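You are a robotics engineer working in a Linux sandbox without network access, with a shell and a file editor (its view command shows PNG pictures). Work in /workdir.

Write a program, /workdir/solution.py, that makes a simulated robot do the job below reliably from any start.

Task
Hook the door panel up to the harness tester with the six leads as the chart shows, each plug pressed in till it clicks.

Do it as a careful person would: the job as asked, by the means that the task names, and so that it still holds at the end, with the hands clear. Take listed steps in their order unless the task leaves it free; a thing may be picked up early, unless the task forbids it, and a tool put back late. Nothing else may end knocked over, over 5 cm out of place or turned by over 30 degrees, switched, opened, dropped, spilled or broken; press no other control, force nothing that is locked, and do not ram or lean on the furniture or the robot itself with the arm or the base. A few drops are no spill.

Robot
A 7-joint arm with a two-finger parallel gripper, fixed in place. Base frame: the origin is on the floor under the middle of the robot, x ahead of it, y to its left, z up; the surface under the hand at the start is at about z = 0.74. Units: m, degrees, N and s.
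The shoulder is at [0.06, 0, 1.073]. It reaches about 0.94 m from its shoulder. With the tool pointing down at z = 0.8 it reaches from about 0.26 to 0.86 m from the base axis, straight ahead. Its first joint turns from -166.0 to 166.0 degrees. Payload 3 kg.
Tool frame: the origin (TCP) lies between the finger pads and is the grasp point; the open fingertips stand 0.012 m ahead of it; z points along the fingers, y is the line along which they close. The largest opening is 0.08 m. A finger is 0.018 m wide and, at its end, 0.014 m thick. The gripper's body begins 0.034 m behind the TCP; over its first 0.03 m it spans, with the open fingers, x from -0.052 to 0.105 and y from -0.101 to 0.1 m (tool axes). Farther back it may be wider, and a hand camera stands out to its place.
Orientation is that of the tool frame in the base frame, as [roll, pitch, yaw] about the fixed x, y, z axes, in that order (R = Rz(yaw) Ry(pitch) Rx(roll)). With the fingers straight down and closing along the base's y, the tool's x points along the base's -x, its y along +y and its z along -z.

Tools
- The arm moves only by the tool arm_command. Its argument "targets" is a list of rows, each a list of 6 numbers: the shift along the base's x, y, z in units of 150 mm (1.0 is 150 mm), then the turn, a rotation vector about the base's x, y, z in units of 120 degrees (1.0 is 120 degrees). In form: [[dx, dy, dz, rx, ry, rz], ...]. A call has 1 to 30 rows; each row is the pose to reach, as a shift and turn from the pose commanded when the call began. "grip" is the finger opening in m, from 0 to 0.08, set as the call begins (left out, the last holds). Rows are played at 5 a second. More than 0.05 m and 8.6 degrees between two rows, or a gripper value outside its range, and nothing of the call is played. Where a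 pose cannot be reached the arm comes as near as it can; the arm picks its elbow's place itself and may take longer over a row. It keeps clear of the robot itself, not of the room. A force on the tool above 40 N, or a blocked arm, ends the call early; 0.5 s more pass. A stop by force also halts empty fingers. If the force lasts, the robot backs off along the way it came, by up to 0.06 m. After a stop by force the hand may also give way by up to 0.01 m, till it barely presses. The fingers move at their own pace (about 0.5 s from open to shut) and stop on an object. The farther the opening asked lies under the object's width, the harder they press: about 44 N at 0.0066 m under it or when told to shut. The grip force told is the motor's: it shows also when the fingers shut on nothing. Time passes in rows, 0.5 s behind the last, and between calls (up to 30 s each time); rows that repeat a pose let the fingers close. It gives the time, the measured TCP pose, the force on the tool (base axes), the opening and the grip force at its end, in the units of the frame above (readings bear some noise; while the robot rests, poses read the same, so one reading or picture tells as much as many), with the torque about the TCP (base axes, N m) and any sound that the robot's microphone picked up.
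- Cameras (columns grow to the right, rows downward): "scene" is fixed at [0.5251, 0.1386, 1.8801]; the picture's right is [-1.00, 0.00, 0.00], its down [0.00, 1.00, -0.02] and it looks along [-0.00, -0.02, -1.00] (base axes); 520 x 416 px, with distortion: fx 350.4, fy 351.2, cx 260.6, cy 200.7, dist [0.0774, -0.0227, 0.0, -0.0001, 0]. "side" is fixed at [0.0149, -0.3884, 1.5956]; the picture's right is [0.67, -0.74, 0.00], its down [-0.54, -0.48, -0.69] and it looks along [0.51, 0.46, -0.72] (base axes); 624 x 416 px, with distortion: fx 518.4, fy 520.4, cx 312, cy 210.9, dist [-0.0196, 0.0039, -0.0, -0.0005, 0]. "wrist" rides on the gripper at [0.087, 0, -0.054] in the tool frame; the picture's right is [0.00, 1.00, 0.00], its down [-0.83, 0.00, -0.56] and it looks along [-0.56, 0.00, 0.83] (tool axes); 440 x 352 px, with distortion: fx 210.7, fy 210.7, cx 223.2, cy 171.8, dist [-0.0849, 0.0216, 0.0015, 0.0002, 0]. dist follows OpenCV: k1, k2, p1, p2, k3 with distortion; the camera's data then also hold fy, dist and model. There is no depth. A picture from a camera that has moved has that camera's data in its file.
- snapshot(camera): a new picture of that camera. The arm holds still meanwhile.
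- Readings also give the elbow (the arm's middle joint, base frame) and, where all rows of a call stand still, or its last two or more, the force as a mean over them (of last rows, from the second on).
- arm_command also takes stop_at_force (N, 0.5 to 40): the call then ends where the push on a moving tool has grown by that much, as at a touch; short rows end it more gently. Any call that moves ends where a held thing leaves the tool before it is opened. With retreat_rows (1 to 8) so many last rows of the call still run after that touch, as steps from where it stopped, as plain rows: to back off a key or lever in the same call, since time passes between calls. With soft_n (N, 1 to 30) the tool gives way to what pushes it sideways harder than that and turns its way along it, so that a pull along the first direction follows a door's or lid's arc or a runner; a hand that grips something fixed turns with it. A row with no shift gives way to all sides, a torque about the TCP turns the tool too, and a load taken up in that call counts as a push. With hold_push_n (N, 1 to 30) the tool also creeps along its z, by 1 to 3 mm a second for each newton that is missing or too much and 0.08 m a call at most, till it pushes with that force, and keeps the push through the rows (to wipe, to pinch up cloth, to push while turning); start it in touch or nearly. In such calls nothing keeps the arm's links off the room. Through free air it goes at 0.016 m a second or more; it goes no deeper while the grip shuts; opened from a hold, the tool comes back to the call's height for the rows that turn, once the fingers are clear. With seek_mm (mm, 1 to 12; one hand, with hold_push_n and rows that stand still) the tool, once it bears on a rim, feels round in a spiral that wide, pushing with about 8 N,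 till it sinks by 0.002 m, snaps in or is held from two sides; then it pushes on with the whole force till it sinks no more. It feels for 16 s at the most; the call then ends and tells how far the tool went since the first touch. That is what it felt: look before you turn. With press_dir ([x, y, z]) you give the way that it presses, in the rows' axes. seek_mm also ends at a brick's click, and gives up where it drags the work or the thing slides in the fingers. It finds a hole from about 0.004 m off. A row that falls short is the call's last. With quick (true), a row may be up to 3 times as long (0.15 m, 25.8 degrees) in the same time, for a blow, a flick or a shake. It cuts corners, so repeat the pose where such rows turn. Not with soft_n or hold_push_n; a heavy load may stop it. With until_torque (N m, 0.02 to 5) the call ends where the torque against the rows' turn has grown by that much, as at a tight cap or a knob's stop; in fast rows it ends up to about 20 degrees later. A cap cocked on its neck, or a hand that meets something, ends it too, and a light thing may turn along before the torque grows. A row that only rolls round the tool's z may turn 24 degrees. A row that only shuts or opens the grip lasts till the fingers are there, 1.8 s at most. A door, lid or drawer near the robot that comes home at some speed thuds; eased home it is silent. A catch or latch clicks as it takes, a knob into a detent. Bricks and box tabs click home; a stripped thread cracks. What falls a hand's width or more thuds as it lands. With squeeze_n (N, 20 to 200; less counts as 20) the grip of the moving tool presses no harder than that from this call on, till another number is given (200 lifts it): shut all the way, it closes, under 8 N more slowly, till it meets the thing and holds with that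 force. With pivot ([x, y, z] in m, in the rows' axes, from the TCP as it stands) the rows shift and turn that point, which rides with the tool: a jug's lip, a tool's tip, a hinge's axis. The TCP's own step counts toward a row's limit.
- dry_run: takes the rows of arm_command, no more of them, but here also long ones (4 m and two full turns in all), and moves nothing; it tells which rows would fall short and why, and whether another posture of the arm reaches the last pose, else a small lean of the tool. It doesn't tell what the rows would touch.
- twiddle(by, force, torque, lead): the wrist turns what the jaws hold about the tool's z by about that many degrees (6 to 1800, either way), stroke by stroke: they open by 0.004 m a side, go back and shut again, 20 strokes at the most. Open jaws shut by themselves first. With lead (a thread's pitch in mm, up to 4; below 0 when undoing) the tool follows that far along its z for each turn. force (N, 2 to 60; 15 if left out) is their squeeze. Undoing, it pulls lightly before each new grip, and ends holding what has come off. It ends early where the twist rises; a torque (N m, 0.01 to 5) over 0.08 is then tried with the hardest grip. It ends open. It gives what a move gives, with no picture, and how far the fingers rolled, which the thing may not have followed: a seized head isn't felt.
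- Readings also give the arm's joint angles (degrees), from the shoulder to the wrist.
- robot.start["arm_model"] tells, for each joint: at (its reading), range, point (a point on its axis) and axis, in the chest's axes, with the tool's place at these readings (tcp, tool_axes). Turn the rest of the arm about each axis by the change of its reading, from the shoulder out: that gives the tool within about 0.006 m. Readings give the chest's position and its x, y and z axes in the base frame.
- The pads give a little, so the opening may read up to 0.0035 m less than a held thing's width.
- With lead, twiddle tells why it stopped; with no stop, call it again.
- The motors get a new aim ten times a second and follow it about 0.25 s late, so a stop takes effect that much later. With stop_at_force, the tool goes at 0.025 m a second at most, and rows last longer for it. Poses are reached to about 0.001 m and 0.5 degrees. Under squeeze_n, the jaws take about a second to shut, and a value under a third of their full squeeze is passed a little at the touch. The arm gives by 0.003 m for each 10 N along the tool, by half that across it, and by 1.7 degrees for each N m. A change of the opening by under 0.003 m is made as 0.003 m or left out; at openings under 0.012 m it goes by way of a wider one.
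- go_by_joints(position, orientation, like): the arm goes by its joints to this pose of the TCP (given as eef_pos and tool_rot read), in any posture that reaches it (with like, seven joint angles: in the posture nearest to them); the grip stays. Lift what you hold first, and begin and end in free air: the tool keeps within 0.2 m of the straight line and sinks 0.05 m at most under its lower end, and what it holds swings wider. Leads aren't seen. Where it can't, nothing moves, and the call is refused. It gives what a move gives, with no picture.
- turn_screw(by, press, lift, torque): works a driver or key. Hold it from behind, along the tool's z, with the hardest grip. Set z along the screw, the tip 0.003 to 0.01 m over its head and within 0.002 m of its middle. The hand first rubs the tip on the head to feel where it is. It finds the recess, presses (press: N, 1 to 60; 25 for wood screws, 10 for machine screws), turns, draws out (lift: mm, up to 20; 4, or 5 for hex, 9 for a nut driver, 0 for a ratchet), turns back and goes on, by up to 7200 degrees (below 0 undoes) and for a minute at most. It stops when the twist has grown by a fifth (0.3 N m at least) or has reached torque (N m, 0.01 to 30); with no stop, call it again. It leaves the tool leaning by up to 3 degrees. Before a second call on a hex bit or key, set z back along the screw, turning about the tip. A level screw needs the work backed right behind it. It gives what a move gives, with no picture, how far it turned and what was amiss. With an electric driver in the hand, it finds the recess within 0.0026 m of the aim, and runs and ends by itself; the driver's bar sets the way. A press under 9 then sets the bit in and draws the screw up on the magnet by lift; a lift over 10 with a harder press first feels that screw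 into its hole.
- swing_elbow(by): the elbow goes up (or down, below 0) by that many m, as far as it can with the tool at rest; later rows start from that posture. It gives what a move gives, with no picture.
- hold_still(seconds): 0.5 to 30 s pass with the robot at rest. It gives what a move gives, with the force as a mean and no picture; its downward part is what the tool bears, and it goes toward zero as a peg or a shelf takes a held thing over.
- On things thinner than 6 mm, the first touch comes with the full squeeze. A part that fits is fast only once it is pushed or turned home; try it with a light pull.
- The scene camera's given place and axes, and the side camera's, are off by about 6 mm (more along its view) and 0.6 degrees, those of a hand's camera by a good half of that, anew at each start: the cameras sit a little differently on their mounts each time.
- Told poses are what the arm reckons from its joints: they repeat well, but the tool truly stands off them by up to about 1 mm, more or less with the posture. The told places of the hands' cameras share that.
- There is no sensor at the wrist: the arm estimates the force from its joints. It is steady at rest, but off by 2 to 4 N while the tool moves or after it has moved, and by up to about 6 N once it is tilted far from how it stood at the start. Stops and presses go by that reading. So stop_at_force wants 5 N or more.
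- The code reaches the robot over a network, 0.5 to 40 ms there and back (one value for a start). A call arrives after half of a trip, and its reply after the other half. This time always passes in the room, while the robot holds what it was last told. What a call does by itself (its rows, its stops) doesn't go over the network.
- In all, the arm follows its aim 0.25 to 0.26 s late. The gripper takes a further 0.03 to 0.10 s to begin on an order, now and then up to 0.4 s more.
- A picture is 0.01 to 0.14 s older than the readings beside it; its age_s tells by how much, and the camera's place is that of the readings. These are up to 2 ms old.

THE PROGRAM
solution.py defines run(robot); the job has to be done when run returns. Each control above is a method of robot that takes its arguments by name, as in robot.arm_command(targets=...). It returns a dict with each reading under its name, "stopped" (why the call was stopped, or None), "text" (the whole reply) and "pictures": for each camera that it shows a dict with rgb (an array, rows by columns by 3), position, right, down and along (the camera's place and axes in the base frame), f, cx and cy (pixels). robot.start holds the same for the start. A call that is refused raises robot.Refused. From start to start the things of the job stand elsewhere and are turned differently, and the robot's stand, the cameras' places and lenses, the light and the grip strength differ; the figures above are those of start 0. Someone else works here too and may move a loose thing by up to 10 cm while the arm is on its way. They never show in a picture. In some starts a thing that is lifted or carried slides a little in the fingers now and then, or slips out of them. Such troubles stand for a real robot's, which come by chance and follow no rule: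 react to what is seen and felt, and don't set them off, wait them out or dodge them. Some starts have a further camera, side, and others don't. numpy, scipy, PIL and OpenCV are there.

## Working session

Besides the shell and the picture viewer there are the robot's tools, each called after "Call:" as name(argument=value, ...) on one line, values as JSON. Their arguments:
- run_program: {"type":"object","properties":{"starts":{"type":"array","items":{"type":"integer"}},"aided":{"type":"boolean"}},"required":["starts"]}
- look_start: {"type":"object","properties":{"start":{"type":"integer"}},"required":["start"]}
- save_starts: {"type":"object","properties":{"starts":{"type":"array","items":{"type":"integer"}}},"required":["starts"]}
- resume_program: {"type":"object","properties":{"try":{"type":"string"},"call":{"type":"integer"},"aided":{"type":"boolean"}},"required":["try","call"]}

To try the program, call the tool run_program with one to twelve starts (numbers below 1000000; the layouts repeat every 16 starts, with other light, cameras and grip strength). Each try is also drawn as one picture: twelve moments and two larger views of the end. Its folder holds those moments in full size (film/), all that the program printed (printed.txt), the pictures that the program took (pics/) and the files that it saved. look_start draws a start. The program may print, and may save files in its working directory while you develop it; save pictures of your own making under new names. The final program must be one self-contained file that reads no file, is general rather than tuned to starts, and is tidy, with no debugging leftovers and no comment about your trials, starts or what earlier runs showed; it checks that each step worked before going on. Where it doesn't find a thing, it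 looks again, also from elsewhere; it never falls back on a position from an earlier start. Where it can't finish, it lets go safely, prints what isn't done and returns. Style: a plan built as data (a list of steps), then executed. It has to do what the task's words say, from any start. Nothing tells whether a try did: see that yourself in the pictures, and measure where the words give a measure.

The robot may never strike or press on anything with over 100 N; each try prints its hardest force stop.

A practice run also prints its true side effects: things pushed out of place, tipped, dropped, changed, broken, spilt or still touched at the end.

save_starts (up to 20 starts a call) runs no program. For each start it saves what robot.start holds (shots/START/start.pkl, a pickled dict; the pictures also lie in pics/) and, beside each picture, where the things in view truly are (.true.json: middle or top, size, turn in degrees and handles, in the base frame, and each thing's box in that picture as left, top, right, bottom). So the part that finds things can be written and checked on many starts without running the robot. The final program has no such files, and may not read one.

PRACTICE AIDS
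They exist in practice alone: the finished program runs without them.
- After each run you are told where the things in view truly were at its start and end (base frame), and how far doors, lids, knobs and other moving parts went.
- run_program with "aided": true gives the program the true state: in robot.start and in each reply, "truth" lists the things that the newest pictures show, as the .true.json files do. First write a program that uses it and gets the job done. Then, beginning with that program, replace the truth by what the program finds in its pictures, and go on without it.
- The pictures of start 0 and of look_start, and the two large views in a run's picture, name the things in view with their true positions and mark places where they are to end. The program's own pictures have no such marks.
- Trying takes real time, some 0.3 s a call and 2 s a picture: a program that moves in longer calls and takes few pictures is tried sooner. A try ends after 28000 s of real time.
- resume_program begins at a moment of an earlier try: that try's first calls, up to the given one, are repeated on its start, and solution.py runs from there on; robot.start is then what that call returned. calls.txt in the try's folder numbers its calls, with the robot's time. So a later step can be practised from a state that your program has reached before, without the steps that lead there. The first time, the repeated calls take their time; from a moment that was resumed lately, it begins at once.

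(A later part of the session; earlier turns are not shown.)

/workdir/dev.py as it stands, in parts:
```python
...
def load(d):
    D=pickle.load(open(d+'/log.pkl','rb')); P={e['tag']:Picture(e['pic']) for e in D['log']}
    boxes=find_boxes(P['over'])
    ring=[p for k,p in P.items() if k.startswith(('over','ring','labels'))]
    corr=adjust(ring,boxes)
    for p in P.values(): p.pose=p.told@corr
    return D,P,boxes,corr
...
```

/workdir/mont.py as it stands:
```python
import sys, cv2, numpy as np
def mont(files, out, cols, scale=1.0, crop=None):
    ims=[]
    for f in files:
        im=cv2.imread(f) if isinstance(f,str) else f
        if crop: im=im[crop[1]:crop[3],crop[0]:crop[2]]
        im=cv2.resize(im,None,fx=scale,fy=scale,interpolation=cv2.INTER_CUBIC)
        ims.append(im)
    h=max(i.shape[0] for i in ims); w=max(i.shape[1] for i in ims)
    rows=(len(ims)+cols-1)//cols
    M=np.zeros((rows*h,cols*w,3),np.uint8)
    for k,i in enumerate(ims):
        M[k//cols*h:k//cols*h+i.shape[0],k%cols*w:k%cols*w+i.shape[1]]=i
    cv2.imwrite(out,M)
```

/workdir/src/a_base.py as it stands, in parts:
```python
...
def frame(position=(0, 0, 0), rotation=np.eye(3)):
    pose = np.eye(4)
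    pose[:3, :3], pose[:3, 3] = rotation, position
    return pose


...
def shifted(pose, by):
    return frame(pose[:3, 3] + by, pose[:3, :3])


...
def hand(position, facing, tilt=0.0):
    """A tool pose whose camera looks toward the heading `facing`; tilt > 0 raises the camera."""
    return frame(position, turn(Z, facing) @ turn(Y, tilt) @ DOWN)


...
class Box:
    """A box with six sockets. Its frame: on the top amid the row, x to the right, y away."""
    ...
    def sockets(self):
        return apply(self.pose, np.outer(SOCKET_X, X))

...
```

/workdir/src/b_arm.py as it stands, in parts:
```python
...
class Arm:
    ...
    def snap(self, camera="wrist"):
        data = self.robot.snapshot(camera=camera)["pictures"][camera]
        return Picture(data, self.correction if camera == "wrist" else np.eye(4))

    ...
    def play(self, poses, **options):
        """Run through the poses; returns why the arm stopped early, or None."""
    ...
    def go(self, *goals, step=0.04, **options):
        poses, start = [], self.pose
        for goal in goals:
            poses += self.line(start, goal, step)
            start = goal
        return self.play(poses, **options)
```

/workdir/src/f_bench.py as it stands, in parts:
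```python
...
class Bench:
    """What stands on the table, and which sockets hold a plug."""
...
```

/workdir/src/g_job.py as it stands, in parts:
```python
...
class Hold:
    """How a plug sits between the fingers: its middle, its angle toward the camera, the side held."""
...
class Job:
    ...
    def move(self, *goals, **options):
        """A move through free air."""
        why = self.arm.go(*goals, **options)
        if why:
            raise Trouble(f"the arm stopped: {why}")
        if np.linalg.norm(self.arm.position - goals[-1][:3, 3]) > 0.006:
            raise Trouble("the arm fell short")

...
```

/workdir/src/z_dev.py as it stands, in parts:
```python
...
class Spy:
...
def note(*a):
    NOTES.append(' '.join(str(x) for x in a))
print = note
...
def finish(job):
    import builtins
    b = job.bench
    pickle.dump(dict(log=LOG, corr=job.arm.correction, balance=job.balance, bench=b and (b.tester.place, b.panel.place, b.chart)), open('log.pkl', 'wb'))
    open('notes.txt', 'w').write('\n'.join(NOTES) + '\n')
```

```bash
cd /workdir && cat src/c_boxes.py src/d_chart.py show.py dev.py build.sh; ls runs runs/011_start10 runs/011_start0; cat runs/011_start10/notes.txt; cat runs/011_start0/notes.txt
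```

```text
def find_boxes(picture):
    """Both boxes roughly, from one picture that shows all twelve sockets."""
    for score, tester, light in socket_rows(picture, "tester")[:2]:
        for other, panel, dim in socket_rows(picture, "panel")[:3]:
            x, y, _ = apply(inverse(tester.pose), panel.place[:3])
            if min(score, other) > 0.6 and light > dim and abs(x) < 0.1 and -0.2 < y < -0.05:
                return tester, panel
    return None


def ring_sightings(picture, box):
    """The pixels of the box's sockets that this picture shows clearly, by socket."""
    step, found = 0.0005, {}
    offsets = np.arange(-54, 55) * step
    for index, socket in enumerate(box.sockets):
        place = frame(socket, box.pose[:3, :3])
        patch = picture.sample(picture.grey, plane_points(place, offsets, offsets), np.nan)
        sight = socket - picture.pose[:3, 3]
        if np.isnan(patch[18:-18, 18:-18]).any() or angle_between(sight, -Z) > 55:
            continue
        pattern = ring_pattern(step, 0.7 * np.linalg.norm(sight) / picture.focal[0], 0.017)
        match = cv2.matchTemplate(np.nan_to_num(patch), pattern, cv2.TM_CCOEFF_NORMED)
        _, best, _, (column, row) = cv2.minMaxLoc(match[1:-1, 1:-1])
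        if best > 0.65:
            peak = [centre + 1 - (len(match) - 1) / 2 + (c - a) / (2 * (2 * b - a - c) + 1e-9)
                    for centre, (a, b, c) in ((column, match[row + 1, column:column + 3]),
                                              (row, match[row:row + 3, column + 1]))]
            found[index] = picture.project(apply(place, np.r_[peak, 0] * step))
    return found


def adjust(pictures, boxes):
    """Fit the boxes and the hand camera's mounting to all pictures; returns the mounting."""
    spread = np.array([0.004] * 3 + [0.008] * 3)
    values = np.r_[np.zeros(6), boxes[0].place, boxes[1].place]
    for _ in range(3):
        seen = [(picture, which, ring_sightings(picture, box))
                for picture in pictures for which, box in enumerate(boxes)]
        seen = [entry for entry in seen if entry[2]]

        def misfit(v):
            sockets = [Box("", *v[6:10]).sockets, Box("", *v[10:]).sockets]
            errors = [picture.project(sockets[which][list(rings)], picture.told @ nudge(v[:6]))
                      - list(rings.values()) for picture, which, rings in seen]
            return np.r_[np.concatenate(errors).ravel() / 0.5, v[:6] / spread]

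        if sum(len(rings) for _, _, rings in seen) < 30:
            raise Trouble("too few sockets showed in the pictures")
        fit = least_squares(misfit, values, loss="soft_l1", x_scale="jac")
        values = fit.x
        boxes[0].place, boxes[1].place = values[6:10], values[10:]
        for picture in pictures:
            picture.pose = picture.told @ nudge(values[:6])
    if np.median(np.abs(fit.fun)) > 2.0:
        raise Trouble("the pictures disagree on where the sockets are")
    return nudge(values[:6])


# ---------------------------------------------------------------- the chart

CHART_SIZE = (0.43, 0.305)
CHART_ROWS = 0.222 - 0.033 * np.arange(6)       # up the sheet from its foot
CHART_BAR = (-0.120, 0.073)                     # across the sheet from its middle
CHART_WORDS = (0.079, 0.208)
HUES = {"red": 0, "orange": 22, "yellow": 48, "green": 128, "blue": 220}


def find_chart(picture, tester):
    """The chart's frame: amid its foot, x to the right, y up the sheet."""
    step = 0.003
    xs, ys = np.arange(-0.21, 0.21, step), np.arange(0.015, 0.3, step)
    bars = (np.abs(ys[:, None] - CHART_ROWS).min(1) < 0.011)[:, None]
    pattern = 0.8 * (bars & (xs > CHART_BAR[0]) & (xs < CHART_BAR[1])) + 0.7 * (ys > 0.266)[:, None]
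    pattern = cv2.GaussianBlur(pattern.astype(np.float32), (0, 0), 0.8)
    vivid = np.ptp(picture.rgb, axis=2) / (picture.rgb.max(2) + 30)

    def pose(x, y, yaw, lean):
        return tester.pose @ frame((x, y, -HEIGHT["tester"]), turn(Z, yaw) @ turn(X, 90 - lean))

    def match(place, across):
        sheet = picture.sample(vivid, plane_points(pose(*place), across, ys))
        return cv2.matchTemplate(sheet, pattern, cv2.TM_CCOEFF_NORMED)[0]

    wide, guesses = np.arange(-0.45, 0.45, step), []
    for y, yaw in itertools.product(np.arange(0.1, 0.32, 0.008), range(-24, 25, 4)):
        scores = match((0, y, yaw, 30), wide)
        slide = wide[scores.argmax()] - xs[0]
        guesses.append((scores.max(), *(turn(Z, yaw)[:2, 0] * slide + [0, y]), yaw, 30))
    start = np.array(max(guesses)[1:])
    simplex = start + np.vstack([np.zeros(4), np.diag([0.004, 0.004, 2, 2])])
    fit = minimize(lambda place: -match(place, xs)[0], start, method="Nelder-Mead",
                   options={"initial_simplex": simplex, "xatol": 0.01, "fatol": 1e-4})
    if -fit.fun < 0.55:
        raise Trouble("the chart does not show")
    return pose(*fit.x)


def word_shape(picture, pose, xs, ys):
    """The print within a patch, cut to its outline and scaled to a standard size."""
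    patch = picture.sample(picture.grey, plane_points(pose, xs, ys))
    ink = np.clip(1 - patch / np.percentile(patch, 90), 0, 1)
    dark = ink > 0.45 * np.percentile(ink, 97)
    middle, busy = len(ys) // 2, np.r_[False, dark.mean(1) > 0.12, False]
    top = middle - np.argmin(busy[middle + 1::-1]) + 1
    bottom = middle + np.argmin(busy[middle + 1:])
    columns = np.flatnonzero(dark[top:bottom].mean(0) > 0.1) if bottom - top > 3 else []
    if len(columns) < 4:
        raise Trouble("a word could not be made out")
    shape = cv2.resize(ink[top:bottom, columns[0]:columns[-1] + 1], (96, 16),
                       interpolation=cv2.INTER_AREA)
    shape = cv2.GaussianBlur(shape, (0, 0), 1.0)
    return unit((shape - shape.mean()).ravel())


def pair_up(likeness, what):
    """The best one-to-one pairing, if every swap of two pairs is clearly worse."""
    _, pairs = linear_sum_assignment(-likeness)
    table = likeness[:, pairs]
    loss = np.add.outer(np.diag(table), np.diag(table)) - table - table.T + np.eye(len(pairs))
    if loss.min() < 0.15:
        raise Trouble(f"the chart's {what} are not clear")
    return pairs


def read_chart(sheet, chart, labels, panel):
    """The chart's rows as (lead colour, tester socket, panel socket), sockets from the left."""
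    bars = [sheet.sample(sheet.rgb, plane_points(chart, CHART_BAR[0] + np.arange(0.008, 0.03, 0.002),
                                                 y + np.arange(-0.005, 0.005, 0.002)))
            for y in CHART_ROWS]
    hue, vivid, _ = cv2.cvtColor(np.median(bars, axis=(1, 2))[None] / 255, cv2.COLOR_RGB2HSV)[0].T
    likeness = [vivid * (1 - np.minimum(np.abs(wrap(hue - h)), 60) / 60) for h in HUES.values()]
    colours = pair_up(np.array(likeness + [1 - vivid]).T, "colours")
    words = [word_shape(sheet, chart, np.arange(*CHART_WORDS, 0.0007),
                        y + np.arange(-0.0161, 0.0162, 0.0007)) for y in CHART_ROWS]
    names = [word_shape(labels, panel.pose, x + np.arange(-0.0245, 0.0246, 0.0003),
                        np.arange(-0.0405, -0.0264, 0.0003)) for x in SOCKET_X]
    sockets = pair_up(np.array(words) @ np.array(names).T, "words")
    return [([*HUES, "white"][colour], row, int(socket))
            for row, (colour, socket) in enumerate(zip(colours, sockets))]
# usage: show.py rundir from_call to_call [cols scale]   -> v/show.png
from dev import *
d=glob.glob('runs/'+sys.argv[1])[0]; a,b=int(sys.argv[2]),int(sys.argv[3])
cols=int(sys.argv[4]) if len(sys.argv)>4 else 4; sc=float(sys.argv[5]) if len(sys.argv)>5 else 1.0
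only=sys.argv[6] if len(sys.argv)>6 else None
D=pickle.load(open(d+'/log.pkl','rb')); L=D['log']; ims=[]
for i,e in enumerate(L):
    if e['kind']!='pic' or not a<=e['n']<=b: continue
    if only and not any(o in ' '.join(e['stack']+[e['cam']]) for o in only.split(',')): continue
    p=Picture(e['pic'],D['corr'] if e['cam']=='wrist' else np.eye(4))
    im=cv2.resize(p.rgb[...,::-1].astype(np.uint8),None,fx=sc,fy=sc,interpolation=cv2.INTER_CUBIC)
    for f in L[i+1:i+6]:
        if f['kind']=='hold' and f['n']==e['n']: draw(im,p,e['pose']@Hold(*f['hold']).pose,sc)
        if f['kind']=='plugs' and f['n']-e['n']<=2:
            for T in f['plugs']: draw(im,p,T,sc)
    cv2.putText(im,'%d %s'%(e['n'],' '.join(s for s in e['stack'] if s not in('snap','view','run'))[-40:]),(3,12),0,0.45,(0,255,255),1); ims.append(im)
mont(ims,'v/show.png',cols,1); print(len(ims))
import pickle,sys,time,glob,json
for f in sorted(glob.glob('/workdir/src/[a-y]_*.py')): exec(open(f).read(),globals())
from mont import mont
np.set_printoptions(precision=4,suppress=True,linewidth=160)
def load(d):
    D=pickle.load(open(d+'/log.pkl','rb')); P={e['tag']:Picture(e['pic']) for e in D['log']}
    boxes=find_boxes(P['over'])
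    ring=[p for k,p in P.items() if k.startswith(('over','ring','labels'))]
    corr=adjust(ring,boxes)
    for p in P.values(): p.pose=p.told@corr
    return D,P,boxes,corr
def balance_of(p,panel):
    lab=p.sample(p.rgb,plane_points(panel.pose,np.arange(-0.16,0.16,0.001),np.arange(-0.04,-0.027,0.001))).reshape(-1,3)
    g=lab.sum(1); w=lab[g>np.percentile(g,70)].mean(0); return w.mean()/w
def draw(im,p,T,sc=1,col=(255,255,0),off=(0,0)):
    for part in PLUG_PARTS[:3]:
        uv=(p.project(apply(T,part))-off+0.5)*sc-0.5
        for a,b in EDGES: cv2.line(im,tuple(np.rint(uv[a]*16).astype(int)),tuple(np.rint(uv[b]*16).astype(int)),col,1,cv2.LINE_AA,4)
def crop(p,T,r=32,sc=4):
    u,v=np.rint(p.project(T[:3,3])).astype(int)
    big=cv2.copyMakeBorder(p.rgb[...,::-1].astype(np.uint8),400,400,400,400,0)
    u=np.clip(u,-300,700);v=np.clip(v,-300,600)
    im=cv2.resize(big[v-r+400:v+r+400,u-r+400:u+r+400],None,fx=sc,fy=sc,interpolation=cv2.INTER_CUBIC); draw(im,p,T,sc,off=(u-r,v-r)); return im
#!/bin/bash
cd /workdir; cat src/[a-y]_*.py src/z_dev.py src/zz_run.py > solution.py; python -c "import ast;ast.parse(open('solution.py').read())" && python -m pyflakes solution.py 2>/dev/null | head
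runs:
002_start0
003_start0
004_start0
005_start0
006_start0
007_start0
008_start0
009_start0
010_start1
010_start10
010_start12
010_start4
011_start0
011_start10

runs/011_start0:
calls.txt
film
film.png
log.pkl
notes.txt
pics
printed.txt
solution.py

runs/011_start10:
calls.txt
film
film.png
log.pkl
notes.txt
pics
printed.txt
solution.py
[('yellow', 0, 2), ('red', 1, 0), ('white', 2, 4), ('blue', 3, 1), ('green', 4, 5), ('orange', 5, 3)] {'yellow': [0.25, -0.05], 'white': [-0.28, 0.12], 'blue': [0.12, 0.28], 'orange': [0.27, 0.04], 'red': [-0.31, -0.04], 'green': [-0.34, 0.05]}
== yellow panel 2 call 23
  grasp@27 plug [ 0.258 -0.072] h 7.5 head -164 pitch 0 xup 1.00 | hold 0.6 12.4 60 wide 1 lean 30 open 0.027 of 2
  hold@34 x 3.7 z 9.2 ang 51.3 wide 1 score 0.81 | est c [ 7.6 12.3] tilt 82 | true ([5.4, 0.2, 15.1], 90)
  hold@39 x -5.6 z 13.8 ang 12.4 wide 1 score 0.85 | est c [-4.5 18.7] tilt 13 | true ([-5.2, 0.2, 19.3], 18)
  hold@45 x -3.5 z 10.6 ang 15.3 wide 1 score 0.51 | est c [-2.2 15.5] tilt 3 | true ([-6.0, 0.8, 18.9], 5)
call 47 F [1.6 0.  2.4] stopped in row 5: it sank and bears again, or is held from two sides; the commanded pose is now the measured one {'the tool went since the first touch': [-0.0059, 0.0006, -0.0117], 'heard': 'snap', 'stopped in row 5': 'it sank and bears again, or is held from two sides; the commanded pose is now the measured one'}
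  pressed 11.2 mm deep, click True [ -0.4  -6.  -11.2]
== yellow tester 0 call 50
  grasp@54 plug [-0.259  0.06 ] h 18.8 head -171 pitch -43 xup 0.72 | hold -4.3 5.9 -50 wide 1 lean 7 open 0.027 of 1
  hold@61 x -2.4 z 4.1 ang -48.6 wide 1 score 0.42 | est c [-6.1  7.4] tilt 46 | true ([-8.6, -0.4, 8.0], 46)
  hold@67 x 3.8 z 9.9 ang -10.4 wide 1 score 0.65 | est c [ 2.9 14.8] tilt 10 | true ([4.2, 0.0, 12.9], 11)
  hold@70 x 3.5 z 9.7 ang -14.0 wide 1 score 0.47 | est c [ 2.3 14.6] tilt 4 | true ([4.0, 0.2, 12.5], 1)
call 72 F [0.6 3.  6.3] None {'the tool went since the first touch': [-0.0006, 0.009, -0.0005]}
  pressed 3.9 mm deep, click False [-9.6 -0.2 -3.9]
Traceback (most recent call last):
  File "solution.py", line 1161, in run
    note('==', colour, 'tester', t, 'call', spy.n); job.plug_in(colour, job.bench.tester, t)
                                                    ~~~~~~~~~~~^^^^^^^^^^^^^^^^^^^^^^^^^^^^^
  File "solution.py", line 1099, in plug_in
    self.press_home(colour, box, index, toward)
    ~~~~~~~~~~~~~~~^^^^^^^^^^^^^^^^^^^^^^^^^^^^
  File "solution.py", line 1078, in press_home
    raise Trouble("no click")
<run_path>.Trouble: no click

[('yellow', 0, 2), ('red', 1, 0), ('white', 2, 4), ('blue', 3, 1), ('green', 4, 5), ('orange', 5, 3)] {'yellow': [0.31, 0.04], 'white': [-0.25, 0.11], 'blue': [0.26, 0.23], 'orange': [0.23, 0.0], 'red': [-0.27, -0.08], 'green': [-0.32, 0.03]}
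== yellow panel 2 call 23
  grasp@27 plug [0.31  0.017] h 7.5 head -171 pitch 0 xup 1.00 | hold 0.6 12.4 60 wide 1 lean 30 open 0.027 of 2
  hold@34 x 3.2 z 9.7 ang 49.0 wide 1 score 0.82 | est c [ 6.9 13. ] tilt 79 | true ([5.4, -0.6, 15.8], 90)
  hold@39 x -6.0 z 14.3 ang 17.3 wide 1 score 0.77 | est c [-4.5 19.1] tilt 17 | true ([-7.1, 0.0, 19.5], 16)
  hold@45 x -4.6 z 12.9 ang 18.0 wide 1 score 0.22 | est c [-3.  17.7] tilt 1 | true ([-6.0, 0.1, 19.0], 1)
call 47 F [-0.8  0.8  1.6] stopped in row 5: it sank and bears again, or is held from two sides; the commanded pose is now the measured one {'the tool went since the first touch': [-0.0057, 0.0008, -0.0125], 'heard': 'snap', 'stopped in row 5': 'it sank and bears again, or is held from two sides; the commanded pose is now the measured one'}
  pressed 14.4 mm deep, click True [ -0.6  -6.  -14.4]
== yellow tester 0 call 50
  grasp@54 plug [-0.254  0.038] h 17.6 head -166 pitch -34 xup 0.62 | hold -4.6 5.7 -60 wide 1 lean 17 open 0.031 of 1
  hold@61 x 1.9 z 1.1 ang -59.5 wide 1 score 0.36 | est c [-2.4  3.7] tilt 55 | true ([-11.3, 1.3, 8.5], 55)
call 63 F [-2.1 -8.8  4.4] None {}
  hold@66 x 10.1 z 5.6 ang -25.8 wide 1 score 0.47 | est c [ 7.9 10.1] tilt 26 | true ([2.3, 0.9, 3.8], 90)
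  hold@71 x 11.7 z 4.2 ang -26.1 wide 1 score 0.46 | est c [9.5 8.7] tilt 26 | true ([2.2, 1.0, 3.3], 90)
  hold@76 x 16.2 z 1.9 ang -36.7 wide 1 score 0.43 | est c [13.2  5.9] tilt 37 | true ([2.0, 0.4, 3.6], 90)
 recent call last):
  File "solution.py", line 1161, in run
    note('==', colour, 'tester', t, 'call', spy.n); job.plug_in(colour, job.bench.tester, t)
                                                    ~~~~~~~~~~~^^^^^^^^^^^^^^^^^^^^^^^^^^^^^
  File "solution.py", line 1098, in plug_in
    self.carry(shifted(self.insertion(box, index, anchor), Z * 0.05), anchor, CRUISE_Z - 0.02)
                       ~~~~~~~~~~~~~~^^^^^^^^^^^^^^^^^^^^
  File "solution.py", line 1041, in insertion
    raise Trouble("the hand has no room at the socket")
<run_path>.Trouble: the hand has no room at the socket
```

View /workdir/start0/pics/000_side.png

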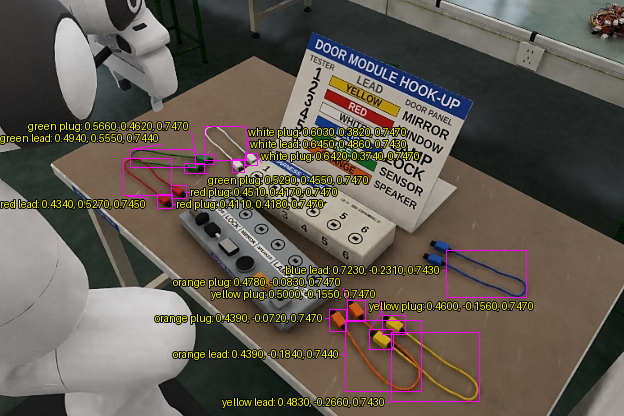

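```bash
cd /workdir && cat runs/011_start10/calls.txt | tail -30 | cut -c1-260; python show.py 011_start10 66 75 3 1.5 wrist
```

```text
46 86.1 s arm_command
47 95.3 s arm_command
48 96.2 s arm_command
49 97.3 s arm_command
50 99.0 s arm_command
51 102.3 s arm_command
52 102.3 s snapshot
53 104.3 s arm_command
54 104.3 s snapshot
55 108.6 s arm_command
56 108.6 s snapshot
57 109.4 s arm_command
58 110.6 s arm_command
59 111.8 s arm_command
60 113.1 s arm_command
61 113.1 s snapshot
62 118.7 s arm_command
63 120.0 s arm_command
64 121.2 s arm_command
65 123.9 s arm_command
66 125.2 s arm_command
67 125.2 s snapshot
68 130.0 s arm_command
69 130.9 s arm_command
70 130.9 s snapshot
71 132.3 s arm_command
72 142.7 s arm_command
73 142.7 s snapshot
74 142.7 s snapshot
75 142.7 s snapshot
3
```

View /workdir/v/show.png

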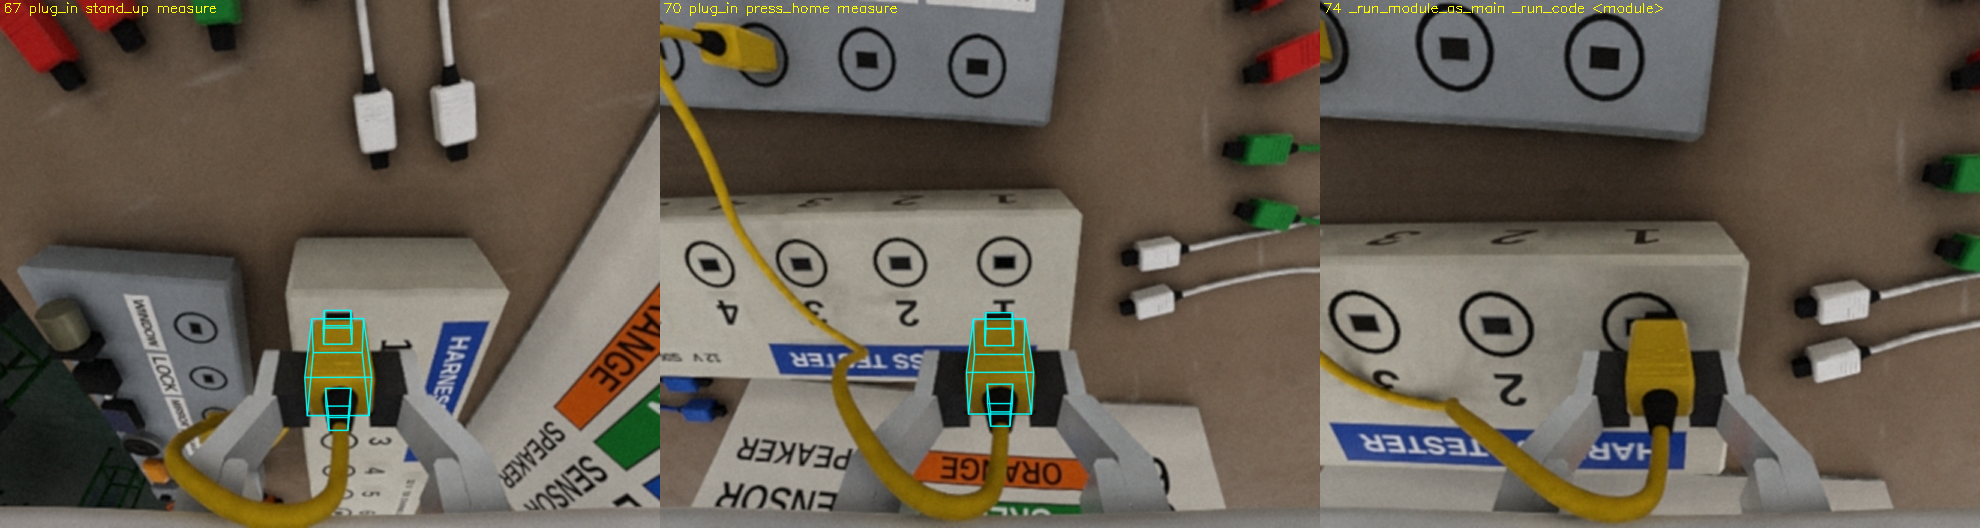

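```bash
cd /workdir && python - <<'E'
from dev import *
D=pickle.load(open('runs/011_start10/log.pkl','rb'))
for e in D['log']:
    if e['kind']=='pic' and e['n'] in (27,45,52,70,74):
        print(e['n'], e['pose'][:3,3])
        for t in e['truth']:
            if 'yellow' in t['name'] : print('   ',t)
print(D['bench'])
T=Box('tester',*D['bench'][0]);P=Box('panel',*D['bench'][1]);print(T.sockets,P.sockets)
for e in D['log']:
    if e['kind']=='move' and e['n'] in (46,47,71,72): print(e)
E
```

```text
27 [ 0.4939 -0.2936  0.9014]
    {'name': 'yellow lead', 'centre': [0.502, -0.318, 0.744], 'corners': [[0.498, -0.39, 0.742], [0.528, -0.385, 0.744], [0.508, -0.234, 0.747], [0.469, -0.237, 0.747]], 'top_z': 0.748}
    {'name': 'yellow plug', 'centre': [0.464, -0.211, 0.747], 'size': [0.015, 0.018, 0.039], 'yaw': 64.0, 'tilt': 90, 'foot_top_z': [0.74, 0.755]}
    {'name': 'yellow plug', 'centre': [0.504, -0.208, 0.747], 'size': [0.015, 0.018, 0.039], 'yaw': -75.0, 'tilt': 90, 'foot_top_z': [0.74, 0.755]}
45 [0.554  0.0621 0.8642]
    {'name': 'yellow lead', 'centre': [0.642, 0.138, 0.831], 'corners': [[0.633, 0.076, 0.854], [0.647, 0.272, 0.774], [0.647, 0.272, 0.774], [0.566, 0.061, 0.873]], 'top_z': 0.893}
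    {'name': 'yellow plug', 'centre': [0.564, 0.062, 0.847], 'size': [0.015, 0.018, 0.039], 'yaw': -6.0, 'tilt': 5, 'foot_top_z': [0.827, 0.867]}
    {'name': 'yellow plug', 'centre': [0.645, 0.292, 0.756], 'size': [0.015, 0.018, 0.039], 'yaw': -128.0, 'tilt': 48, 'foot_top_z': [0.735, 0.778]}
52 [0.6721 0.2834 0.8958]
    {'name': 'yellow lead', 'centre': [0.645, 0.139, 0.807], 'corners': [[0.64, 0.078, 0.81], [0.643, 0.271, 0.774], [0.643, 0.271, 0.774], [0.561, 0.062, 0.814]], 'top_z': 0.83}
    {'name': 'yellow plug', 'centre': [0.562, 0.062, 0.783], 'size': [0.015, 0.018, 0.039], 'yaw': -6.0, 'tilt': 0, 'foot_top_z': [0.763, 0.802]}
    {'name': 'yellow plug', 'centre': [0.641, 0.29, 0.755], 'size': [0.015, 0.018, 0.039], 'yaw': -86.0, 'tilt': 46, 'foot_top_z': [0.736, 0.774]}
70 [0.6732 0.1828 0.8846]
    {'name': 'yellow lead', 'centre': [0.651, 0.104, 0.85], 'corners': [[0.639, 0.061, 0.821], [0.701, 0.109, 0.827], [0.667, 0.183, 0.899], [0.562, 0.062, 0.814]], 'top_z': 0.922}
    {'name': 'yellow plug', 'centre': [0.562, 0.062, 0.783], 'size': [0.015, 0.018, 0.039], 'yaw': -5.0, 'tilt': 0, 'foot_top_z': [0.763, 0.802]}
    {'name': 'yellow plug', 'centre': [0.667, 0.183, 0.873], 'size': [0.015, 0.018, 0.039], 'yaw': 179.0, 'tilt': 1, 'foot_top_z': [0.853, 0.892]}
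74 [0.6727 0.1928 0.8306]
    {'name': 'yellow lead', 'centre': [0.653, 0.1, 0.827], 'corners': [[0.657, 0.054, 0.814], [0.706, 0.094, 0.804], [0.667, 0.193, 0.846], [0.562, 0.062, 0.814]], 'top_z': 0.869}
    {'name': 'yellow plug', 'centre': [0.562, 0.062, 0.783], 'size': [0.015, 0.018, 0.039], 'yaw': -5.0, 'tilt': 0, 'foot_top_z': [0.763, 0.802]}
    {'name': 'yellow plug', 'centre': [0.665, 0.193, 0.82], 'size': [0.015, 0.018, 0.039], 'yaw': -180.0, 'tilt': 4, 'foot_top_z': [0.8, 0.84]}
(array([  0.6671,   0.0457,   0.8014, -90.0413]), array([  0.5603,   0.0337,   0.7758, -94.9839]), array([[-0.0988,  0.5223, -0.847 ,  0.8273],
       [-0.9951, -0.0519,  0.0841,  0.1644],
       [ 0.    ,  0.8512,  0.5249,  0.7414],
       [ 0.    ,  0.    ,  0.    ,  1.    ]]))
[[ 0.6672  0.1832  0.8014]
 [ 0.6671  0.1282  0.8014]
 [ 0.6671  0.0732  0.8014]
 [ 0.667   0.0182  0.8014]
 [ 0.667  -0.0368  0.8014]
 [ 0.667  -0.0918  0.8014]] [[ 0.5723  0.1707  0.7758]
 [ 0.5675  0.1159  0.7758]
 [ 0.5627  0.0611  0.7758]
 [ 0.5579  0.0063  0.7758]
 [ 0.5531 -0.0485  0.7758]
 [ 0.5484 -0.1033  0.7758]]
{'kind': 'move', 'n': 46, 'kw': {}, 'rows': 4, 'r': {'stopped': None, 'clock': 86.1, 'eef_pos': [0.557, 0.0616, 0.8135], 'tool_rot': [-179.9, 15.4, 175.3], 'contact_force': [0.7, 1.0, 0.2], 'torque': [-0.02, 0.21, -0.13], 'opening': 0.0174, 'finger_force': 37.9, 'joint angles': [57.1, 29.2, -38.9, 138.4, 68.2, 11.2, -37.8], 'elbow': [0.2181, 0.1482, 1.3182], "joints allow a turn about the tool's z of": [160.0, -270.0], 'chest position': [-0.0002, 0.0002, 1.073], 'chest axes': [[1.0, 0.0, 0.0], [0.0, 1.0, 0.0], [0.0, 0.0, 1.0]]}}
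{'kind': 'move', 'n': 47, 'kw': {'hold_push_n': 25, 'seek_mm': 4, 'press_dir': [0, 0, -1]}, 'rows': 5, 'r': {'stopped': 'stopped in row 5: it sank and bears again, or is held from two sides; the commanded pose is now the measured one', 'clock': 95.3, 'eef_pos': [0.5506, 0.0626, 0.7985], 'tool_rot': [179.8, 17.3, 174.5], 'contact_force': [1.6, 0.0, 2.4], 'mean force': [0.03, 0.9, 9.73], 'torque': [-0.02, 0.24, -0.16], 'opening': 0.0174, 'finger_force': 37.4, 'joint angles': [50.8, 29.8, -30.8, 137.3, 78.5, 6.2, -46.7], 'elbow': [0.231, 0.1428, 1.312], "joints allow a turn about the tool's z of": [160.0, -280.0], 'the tool went since the first touch': [-0.0059, 0.0006, -0.0117], 'chest position': [-0.0003, 0.0001, 1.073], 'chest axes': [[1.0, 0.0, 0.0001], [0.0, 1.0, 0.0001], [-0.0001, -0.0001, 1.0]], 'heard': 'snap', 'stopped in row 5': 'it sank and bears again, or is held from two sides; the commanded pose is now the measured one'}}
{'kind': 'move', 'n': 71, 'kw': {}, 'rows': 4, 'r': {'stopped': None, 'clock': 132.3, 'eef_pos': [0.6732, 0.1837, 0.8382], 'tool_rot': [179.8, -13.9, -179.8], 'contact_force': [0.5, 1.0, 1.4], 'torque': [-0.19, -0.13, -0.16], 'opening': 0.018, 'finger_force': 37.7, 'joint angles': [52.7, 52.3, -47.0, 91.0, 41.9, 70.4, -7.7], 'elbow': [0.2802, 0.1899, 1.2221], "joints allow a turn about the tool's z of": [130.0, -250.0], 'chest position': [-0.0002, 0.0002, 1.073], 'chest axes': [[1.0, 0.0, 0.0], [0.0, 1.0, 0.0], [0.0, 0.0, 1.0]]}}
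{'kind': 'move', 'n': 72, 'kw': {'hold_push_n': 25, 'seek_mm': 4, 'press_dir': [0, 0, -1]}, 'rows': 5, 'r': {'stopped': None, 'clock': 142.7, 'eef_pos': [0.6727, 0.1928, 0.8306], 'tool_rot': [179.8, -13.8, -179.8], 'contact_force': [0.6, 3.0, 6.3], 'mean force': [-0.06, 1.64, 7.88], 'torque': [-0.08, -0.29, -0.18], 'opening': 0.018, 'finger_force': 38.0, 'joint angles': [52.0, 52.4, -45.0, 90.5, 41.2, 69.3, -6.5], 'elbow': [0.2819, 0.1891, 1.22], "joints allow a turn about the tool's z of": [130.0, -250.0], 'the tool went since the first touch': [-0.0006, 0.009, -0.0005], 'chest position': [-0.0003, 0.0002, 1.073], 'chest axes': [[1.0, 0.0, 0.0001], [0.0, 1.0, 0.0], [-0.0001, 0.0, 1.0]]}}
```

```bash
cd /workdir && cat > src/zz_run.py <<'E'
def restore(job, rundir):
    D = pickle.load(open('/workdir/runs/%s/log.pkl' % rundir, 'rb'))
    job.arm.correction, job.balance = D['corr'], D['balance']
    job.bench = Bench(Box('tester', *D['bench'][0]), Box('panel', *D['bench'][1]), D['bench'][2])
def run(robot):
    spy = Spy(robot)
    if 'arm_model' not in spy.start:
        s0 = pickle.load(open('/workdir/shots/10/start.pkl', 'rb'))
        note('start keys', list(spy.start))
    job = spy.job = Job(spy)
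    try:
        restore(job, '011_start10')
        T = job.bench.tester
        job.hold = Hold(4.0e-3 + 0.005 * np.sin(np.radians(14)), 12.5e-3 - 0.005 * np.cos(np.radians(14)), -14, True)
        pose = hand(T.sockets[0], T.away, 14) @ frame(-job.hold.tip)
        job.move(shifted(pose, Z * 0.05))
        job.arm.snap()
        note([t for t in spy.truth if t['name'] == 'yellow plug'])
        job.move(shifted(pose, Z * 0.004), step=0.015)
        job.arm.snap()
        note([t for t in spy.truth if t['name'] == 'yellow plug'])
        job.arm.play([job.arm.pose] * 5, hold_push_n=25, seek_mm=4, press_dir=[0, 0, -1])
        job.arm.snap()
        note([t for t in spy.truth if t['name'] == 'yellow plug'])
    except Exception:
        note(traceback.format_exc()[-600:])
    finish(job)
E
./build.sh; ls shots; python - <<'E'
import pickle,numpy as np
for r in ('011_start0',):
    D=pickle.load(open('/workdir/runs/%s/log.pkl'%r,'rb')); print(D['bench'][:2])
    for e in D['log']:
        if e['kind']=='pic' and e['n'] in (27,34,39,45,52): print(e['n'],[(t['centre'],t['yaw'],t['tilt']) for t in e['truth'] if t['name']=='yellow plug'])
E
```

```text
0
1
10
11
12
13
14
15
2
3
4
5
6
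7
8
9
(array([  0.57576282,   0.14016919,   0.80179802, -89.12325146]), array([  0.4823689 ,   0.14804327,   0.7759342 , -96.89063032]))
27 [([0.46, -0.156, 0.747], 95.0, 90), ([0.5, -0.155, 0.747], -156.0, 90)]
34 [([0.461, -0.155, 0.807], 180.0, 90), ([0.5, -0.155, 0.747], -162.0, 90)]
39 [([0.579, -0.061, 0.853], -89.0, 16), ([0.52, -0.131, 0.75], -75.0, 83)]
45 [([0.488, 0.176, 0.848], -7.0, 1), ([0.55, 0.398, 0.753], -84.0, 56)]
52 [([0.484, 0.176, 0.783], -7.0, 2), ([0.549, 0.398, 0.754], -79.0, 54)]
```

Call:
resume_program(try="011_start10", call=70, aided=true)

```text
start 10: the program ran to its end; ended at 140 s after 6 calls; force stops 0; side effects: hk yellow lead b is still touched; hk yellow lead is still touched; picture: runs/012_start10/film.png
truly, at the start (base frame, m): red lead middle [0.503, 0.445, 0.743]; red plug middle [0.527, 0.335, 0.747], turned -123.0 degrees; red plug middle [0.564, 0.351, 0.747], turned -28.0 degrees; green lead middle [0.632, 0.469, 0.744]; green plug middle [0.613, 0.349, 0.747], turned 99.0 degrees; green plug middle [0.656, 0.37, 0.748], turned -99.0 degrees; white lead middle [0.688, 0.402, 0.743]; white plug middle [0.687, 0.291, 0.747], turned -89.0 degrees; white plug middle [0.728, 0.296, 0.747], turned -87.0 degrees; yellow lead middle [0.502, -0.318, 0.744]; yellow plug middle [0.464, -0.211, 0.747], turned 64.0 degrees; yellow plug middle [0.504, -0.208, 0.747], turned -75.0 degrees; orange lead middle [0.541, -0.339, 0.744]; orange plug middle [0.556, -0.227, 0.747], turned 119.0 degrees; orange plug middle [0.594, -0.24, 0.747], turned 166.0 degrees; blue lead middle [0.828, -0.219, 0.743]
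truly, at the end (base frame, m): red lead middle [0.503, 0.445, 0.743]; red plug middle [0.527, 0.335, 0.747], turned -123.0 degrees; red plug middle [0.564, 0.351, 0.747], turned -28.0 degrees; green lead middle [0.631, 0.468, 0.744]; green plug middle [0.613, 0.349, 0.747], turned 99.0 degrees; green plug middle [0.656, 0.369, 0.748], turned -98.0 degrees; white lead middle [0.688, 0.402, 0.743]; white plug middle [0.687, 0.291, 0.747], turned -76.0 degrees; white plug middle [0.728, 0.296, 0.747], turned -99.0 degrees; yellow lead middle [0.655, 0.094, 0.826]; yellow plug middle [0.562, 0.062, 0.783], turned -5.0 degrees; yellow plug middle [0.669, 0.186, 0.813], turned 180.0 degrees; orange lead middle [0.453, -0.267, 0.743]; orange plug middle [0.543, -0.213, 0.747], turned -149.0 degrees; orange plug middle [0.565, -0.237, 0.747], turned 23.0 degrees; blue lead middle [0.828, -0.219, 0.743]
```

```bash
cd /workdir && cat runs/012_start10/notes.txt; cat runs/012_start10/calls.txt | tail -8; python show.py 012_start10 0 75 3 1.5 wrist
```

```text
[{'name': 'yellow plug', 'centre': [0.562, 0.062, 0.783], 'size': [0.015, 0.018, 0.039], 'yaw': -5.0, 'tilt': 0, 'foot_top_z': [0.763, 0.802]}, {'name': 'yellow plug', 'centre': [0.667, 0.184, 0.87], 'size': [0.015, 0.018, 0.039], 'yaw': -180.0, 'tilt': 3, 'foot_top_z': [0.85, 0.89]}]
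[{'name': 'yellow plug', 'centre': [0.562, 0.062, 0.783], 'size': [0.015, 0.018, 0.039], 'yaw': -5.0, 'tilt': 0, 'foot_top_z': [0.763, 0.802]}, {'name': 'yellow plug', 'centre': [0.667, 0.183, 0.825], 'size': [0.015, 0.018, 0.039], 'yaw': 180.0, 'tilt': 3, 'foot_top_z': [0.805, 0.845]}]
call 5 F [-1.3  1.   4.8] stopped in row 5: it sank and bears again, or is held from two sides; the commanded pose is now the measured one {'the tool went since the first touch': [0.0024, 0.0037, -0.0078], 'stopped in row 5': 'it sank and bears again, or is held from two sides; the commanded pose is now the measured one'}
[{'name': 'yellow plug', 'centre': [0.562, 0.062, 0.783], 'size': [0.015, 0.018, 0.039], 'yaw': -5.0, 'tilt': 0, 'foot_top_z': [0.763, 0.802]}, {'name': 'yellow plug', 'centre': [0.669, 0.186, 0.813], 'size': [0.015, 0.018, 0.039], 'yaw': 180.0, 'tilt': 4, 'foot_top_z': [0.793, 0.833]}]
69 130.9 s arm_command
70 130.9 s snapshot
71 131.7 s arm_command
72 131.7 s snapshot
73 133.2 s arm_command
74 133.2 s snapshot
75 139.6 s arm_command
76 139.6 s snapshot
3
```

View /workdir/v/show.png

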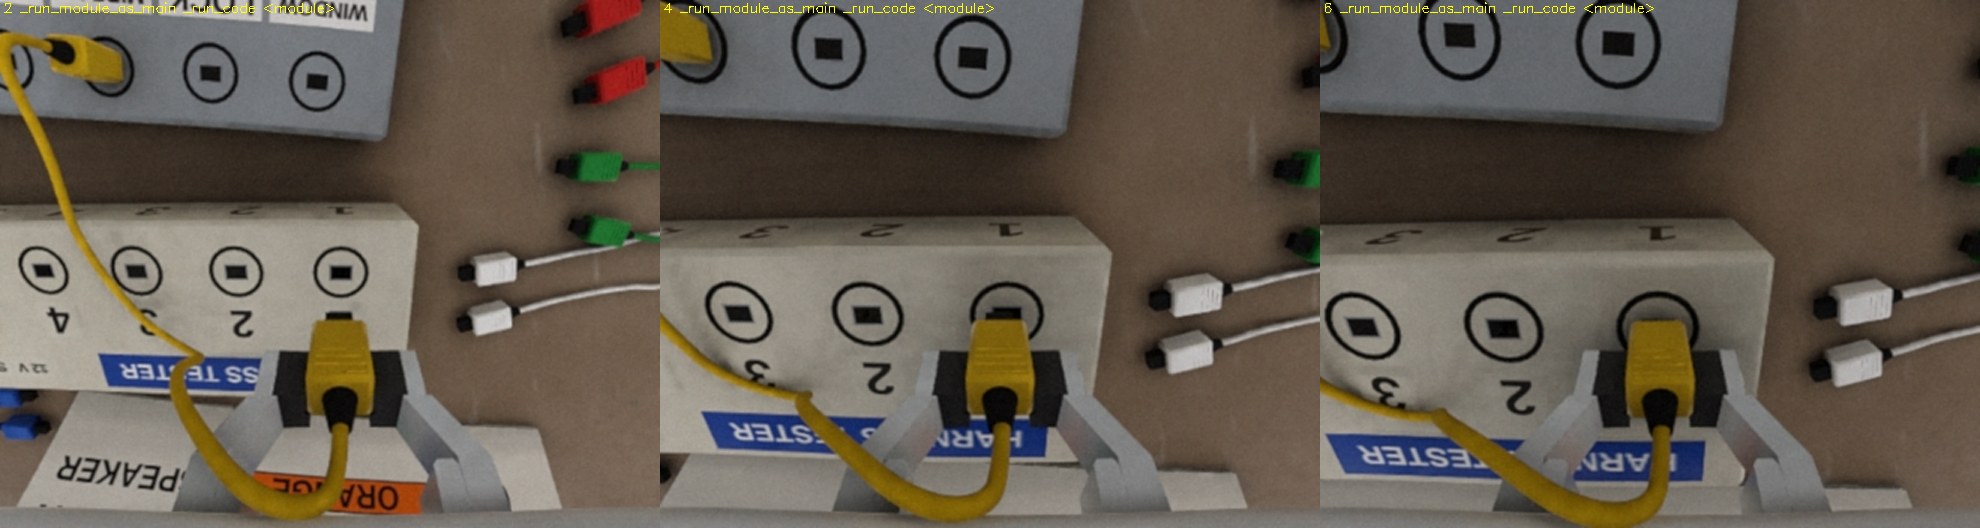

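```bash
cd /workdir && cat > src/zz_run.py <<'E'
def restore(job, rundir):
    D = pickle.load(open('/workdir/runs/%s/log.pkl' % rundir, 'rb'))
    job.arm.correction, job.balance = D['corr'], D['balance']
    job.bench = Bench(Box('tester', *D['bench'][0]), Box('panel', *D['bench'][1]), D['bench'][2])
def tr(job):
    job.arm.snap()
    note(np.round(job.arm.position, 4), job.arm.state['tool_rot'], job.arm.state['contact_force'], [(t['centre'], t['yaw'], t['tilt']) for t in job.robot.truth if t['name'] == 'yellow plug'][-1:])
def run(robot):
    spy = Spy(robot)
    job = spy.job = Job(spy)
    try:
        restore(job, '011_start10')
        T = job.bench.tester
        job.hold = Hold(4.0e-3 + 0.005 * np.sin(np.radians(14)), 12.5e-3 - 0.005 * np.cos(np.radians(14)), -14, True)
        for f in (15, 30):
            job.arm.play([job.arm.pose] * 10, hold_push_n=f, press_dir=[0, 0, -1]); tr(job)
        job.arm.go(shifted(job.arm.pose, Z * 0.05), step=0.004); tr(job)
        pose = hand(T.sockets[0] + [0.001, 0.002, 0], T.away + 180, 14) @ frame(-job.hold.tip)
        job.move(shifted(pose, Z * 0.05)); tr(job)
        job.move(shifted(pose, Z * 0.004), step=0.015); tr(job)
        job.arm.play([job.arm.pose] * 5, hold_push_n=25, seek_mm=4, press_dir=[0, 0, -1]); tr(job)
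    except Exception:
        note(traceback.format_exc()[-600:])
    finish(job)
E
./build.sh
```

```text
(no output)
```

Call:
resume_program(try="012_start10", call=76, aided=true)

```text
start 10: the program ran to its end; ended at 163 s after 13 calls; force stops 0; side effects: hk yellow lead b is still touched; hk yellow lead is still touched; picture: runs/013_start10/film.png
truly, at the start (base frame, m): red lead middle [0.503, 0.445, 0.743]; red plug middle [0.527, 0.335, 0.747], turned -123.0 degrees; red plug middle [0.564, 0.351, 0.747], turned -28.0 degrees; green lead middle [0.632, 0.469, 0.744]; green plug middle [0.613, 0.349, 0.747], turned 99.0 degrees; green plug middle [0.656, 0.37, 0.748], turned -99.0 degrees; white lead middle [0.688, 0.402, 0.743]; white plug middle [0.687, 0.291, 0.747], turned -89.0 degrees; white plug middle [0.728, 0.296, 0.747], turned -87.0 degrees; yellow lead middle [0.502, -0.318, 0.744]; yellow plug middle [0.464, -0.211, 0.747], turned 64.0 degrees; yellow plug middle [0.504, -0.208, 0.747], turned -75.0 degrees; orange lead middle [0.541, -0.339, 0.744]; orange plug middle [0.556, -0.227, 0.747], turned 119.0 degrees; orange plug middle [0.594, -0.24, 0.747], turned 166.0 degrees; blue lead middle [0.828, -0.219, 0.743]
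truly, at the end (base frame, m): red lead middle [0.503, 0.445, 0.743]; red plug middle [0.527, 0.335, 0.747], turned -123.0 degrees; red plug middle [0.564, 0.351, 0.747], turned -28.0 degrees; green lead middle [0.631, 0.468, 0.744]; green plug middle [0.613, 0.349, 0.747], turned 99.0 degrees; green plug middle [0.656, 0.369, 0.748], turned -98.0 degrees; white lead middle [0.688, 0.402, 0.743]; white plug middle [0.687, 0.291, 0.747], turned -76.0 degrees; white plug middle [0.728, 0.296, 0.747], turned -99.0 degrees; yellow lead middle [0.663, 0.111, 0.825]; yellow plug middle [0.562, 0.062, 0.783], turned -5.0 degrees; yellow plug middle [0.667, 0.186, 0.814], turned 0.0 degrees; orange lead middle [0.453, -0.267, 0.743]; orange plug middle [0.543, -0.213, 0.747], turned -149.0 degrees; orange plug middle [0.565, -0.237, 0.747], turned 23.0 degrees; blue lead middle [0.828, -0.219, 0.743]
```

```bash
cd /workdir && cat runs/013_start10/notes.txt;  python show.py 013_start10 0 75 3 1.3 wrist
```

```text
call 1 F [-8.  -1.3 16.3] None {}
[0.6772 0.1862 0.8234] [179.9, -14.9, 179.7] [-8.0, -1.3, 16.3] [([0.669, 0.186, 0.813], 180.0, 4)]
call 3 F [-10.9  -1.3  28.6] None {}
[0.6777 0.186  0.8226] [179.8, -14.6, 179.8] [-10.9, -1.3, 28.6] [([0.67, 0.186, 0.813], 180.0, 5)]
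[0.6772 0.1864 0.8599] [179.9, -14.7, 179.7] [1.1, 0.8, -0.2] [([0.669, 0.187, 0.85], 180.0, 4)]
[0.6608 0.1851 0.8818] [-179.9, -14.0, -0.3] [2.1, 1.4, 1.8] [([0.668, 0.185, 0.872], -1.0, 4)]
[0.6619 0.1848 0.836 ] [-179.8, -14.0, 0.2] [0.2, 1.5, 0.9] [([0.67, 0.185, 0.826], 0.0, 3)]
call 12 F [-1.2  1.9  3.4] stopped in row 5: it sank and bears again, or is held from two sides; the commanded pose is now the measured one {'the tool went since the first touch': [-0.0033, 0.0004, -0.0061], 'stopped in row 5': 'it sank and bears again, or is held from two sides; the commanded pose is now the measured one'}
[0.6583 0.1855 0.8232] [-179.2, -14.9, -0.3] [-1.2, 1.9, 3.4] [([0.667, 0.186, 0.814], 0.0, 6)]
6
```

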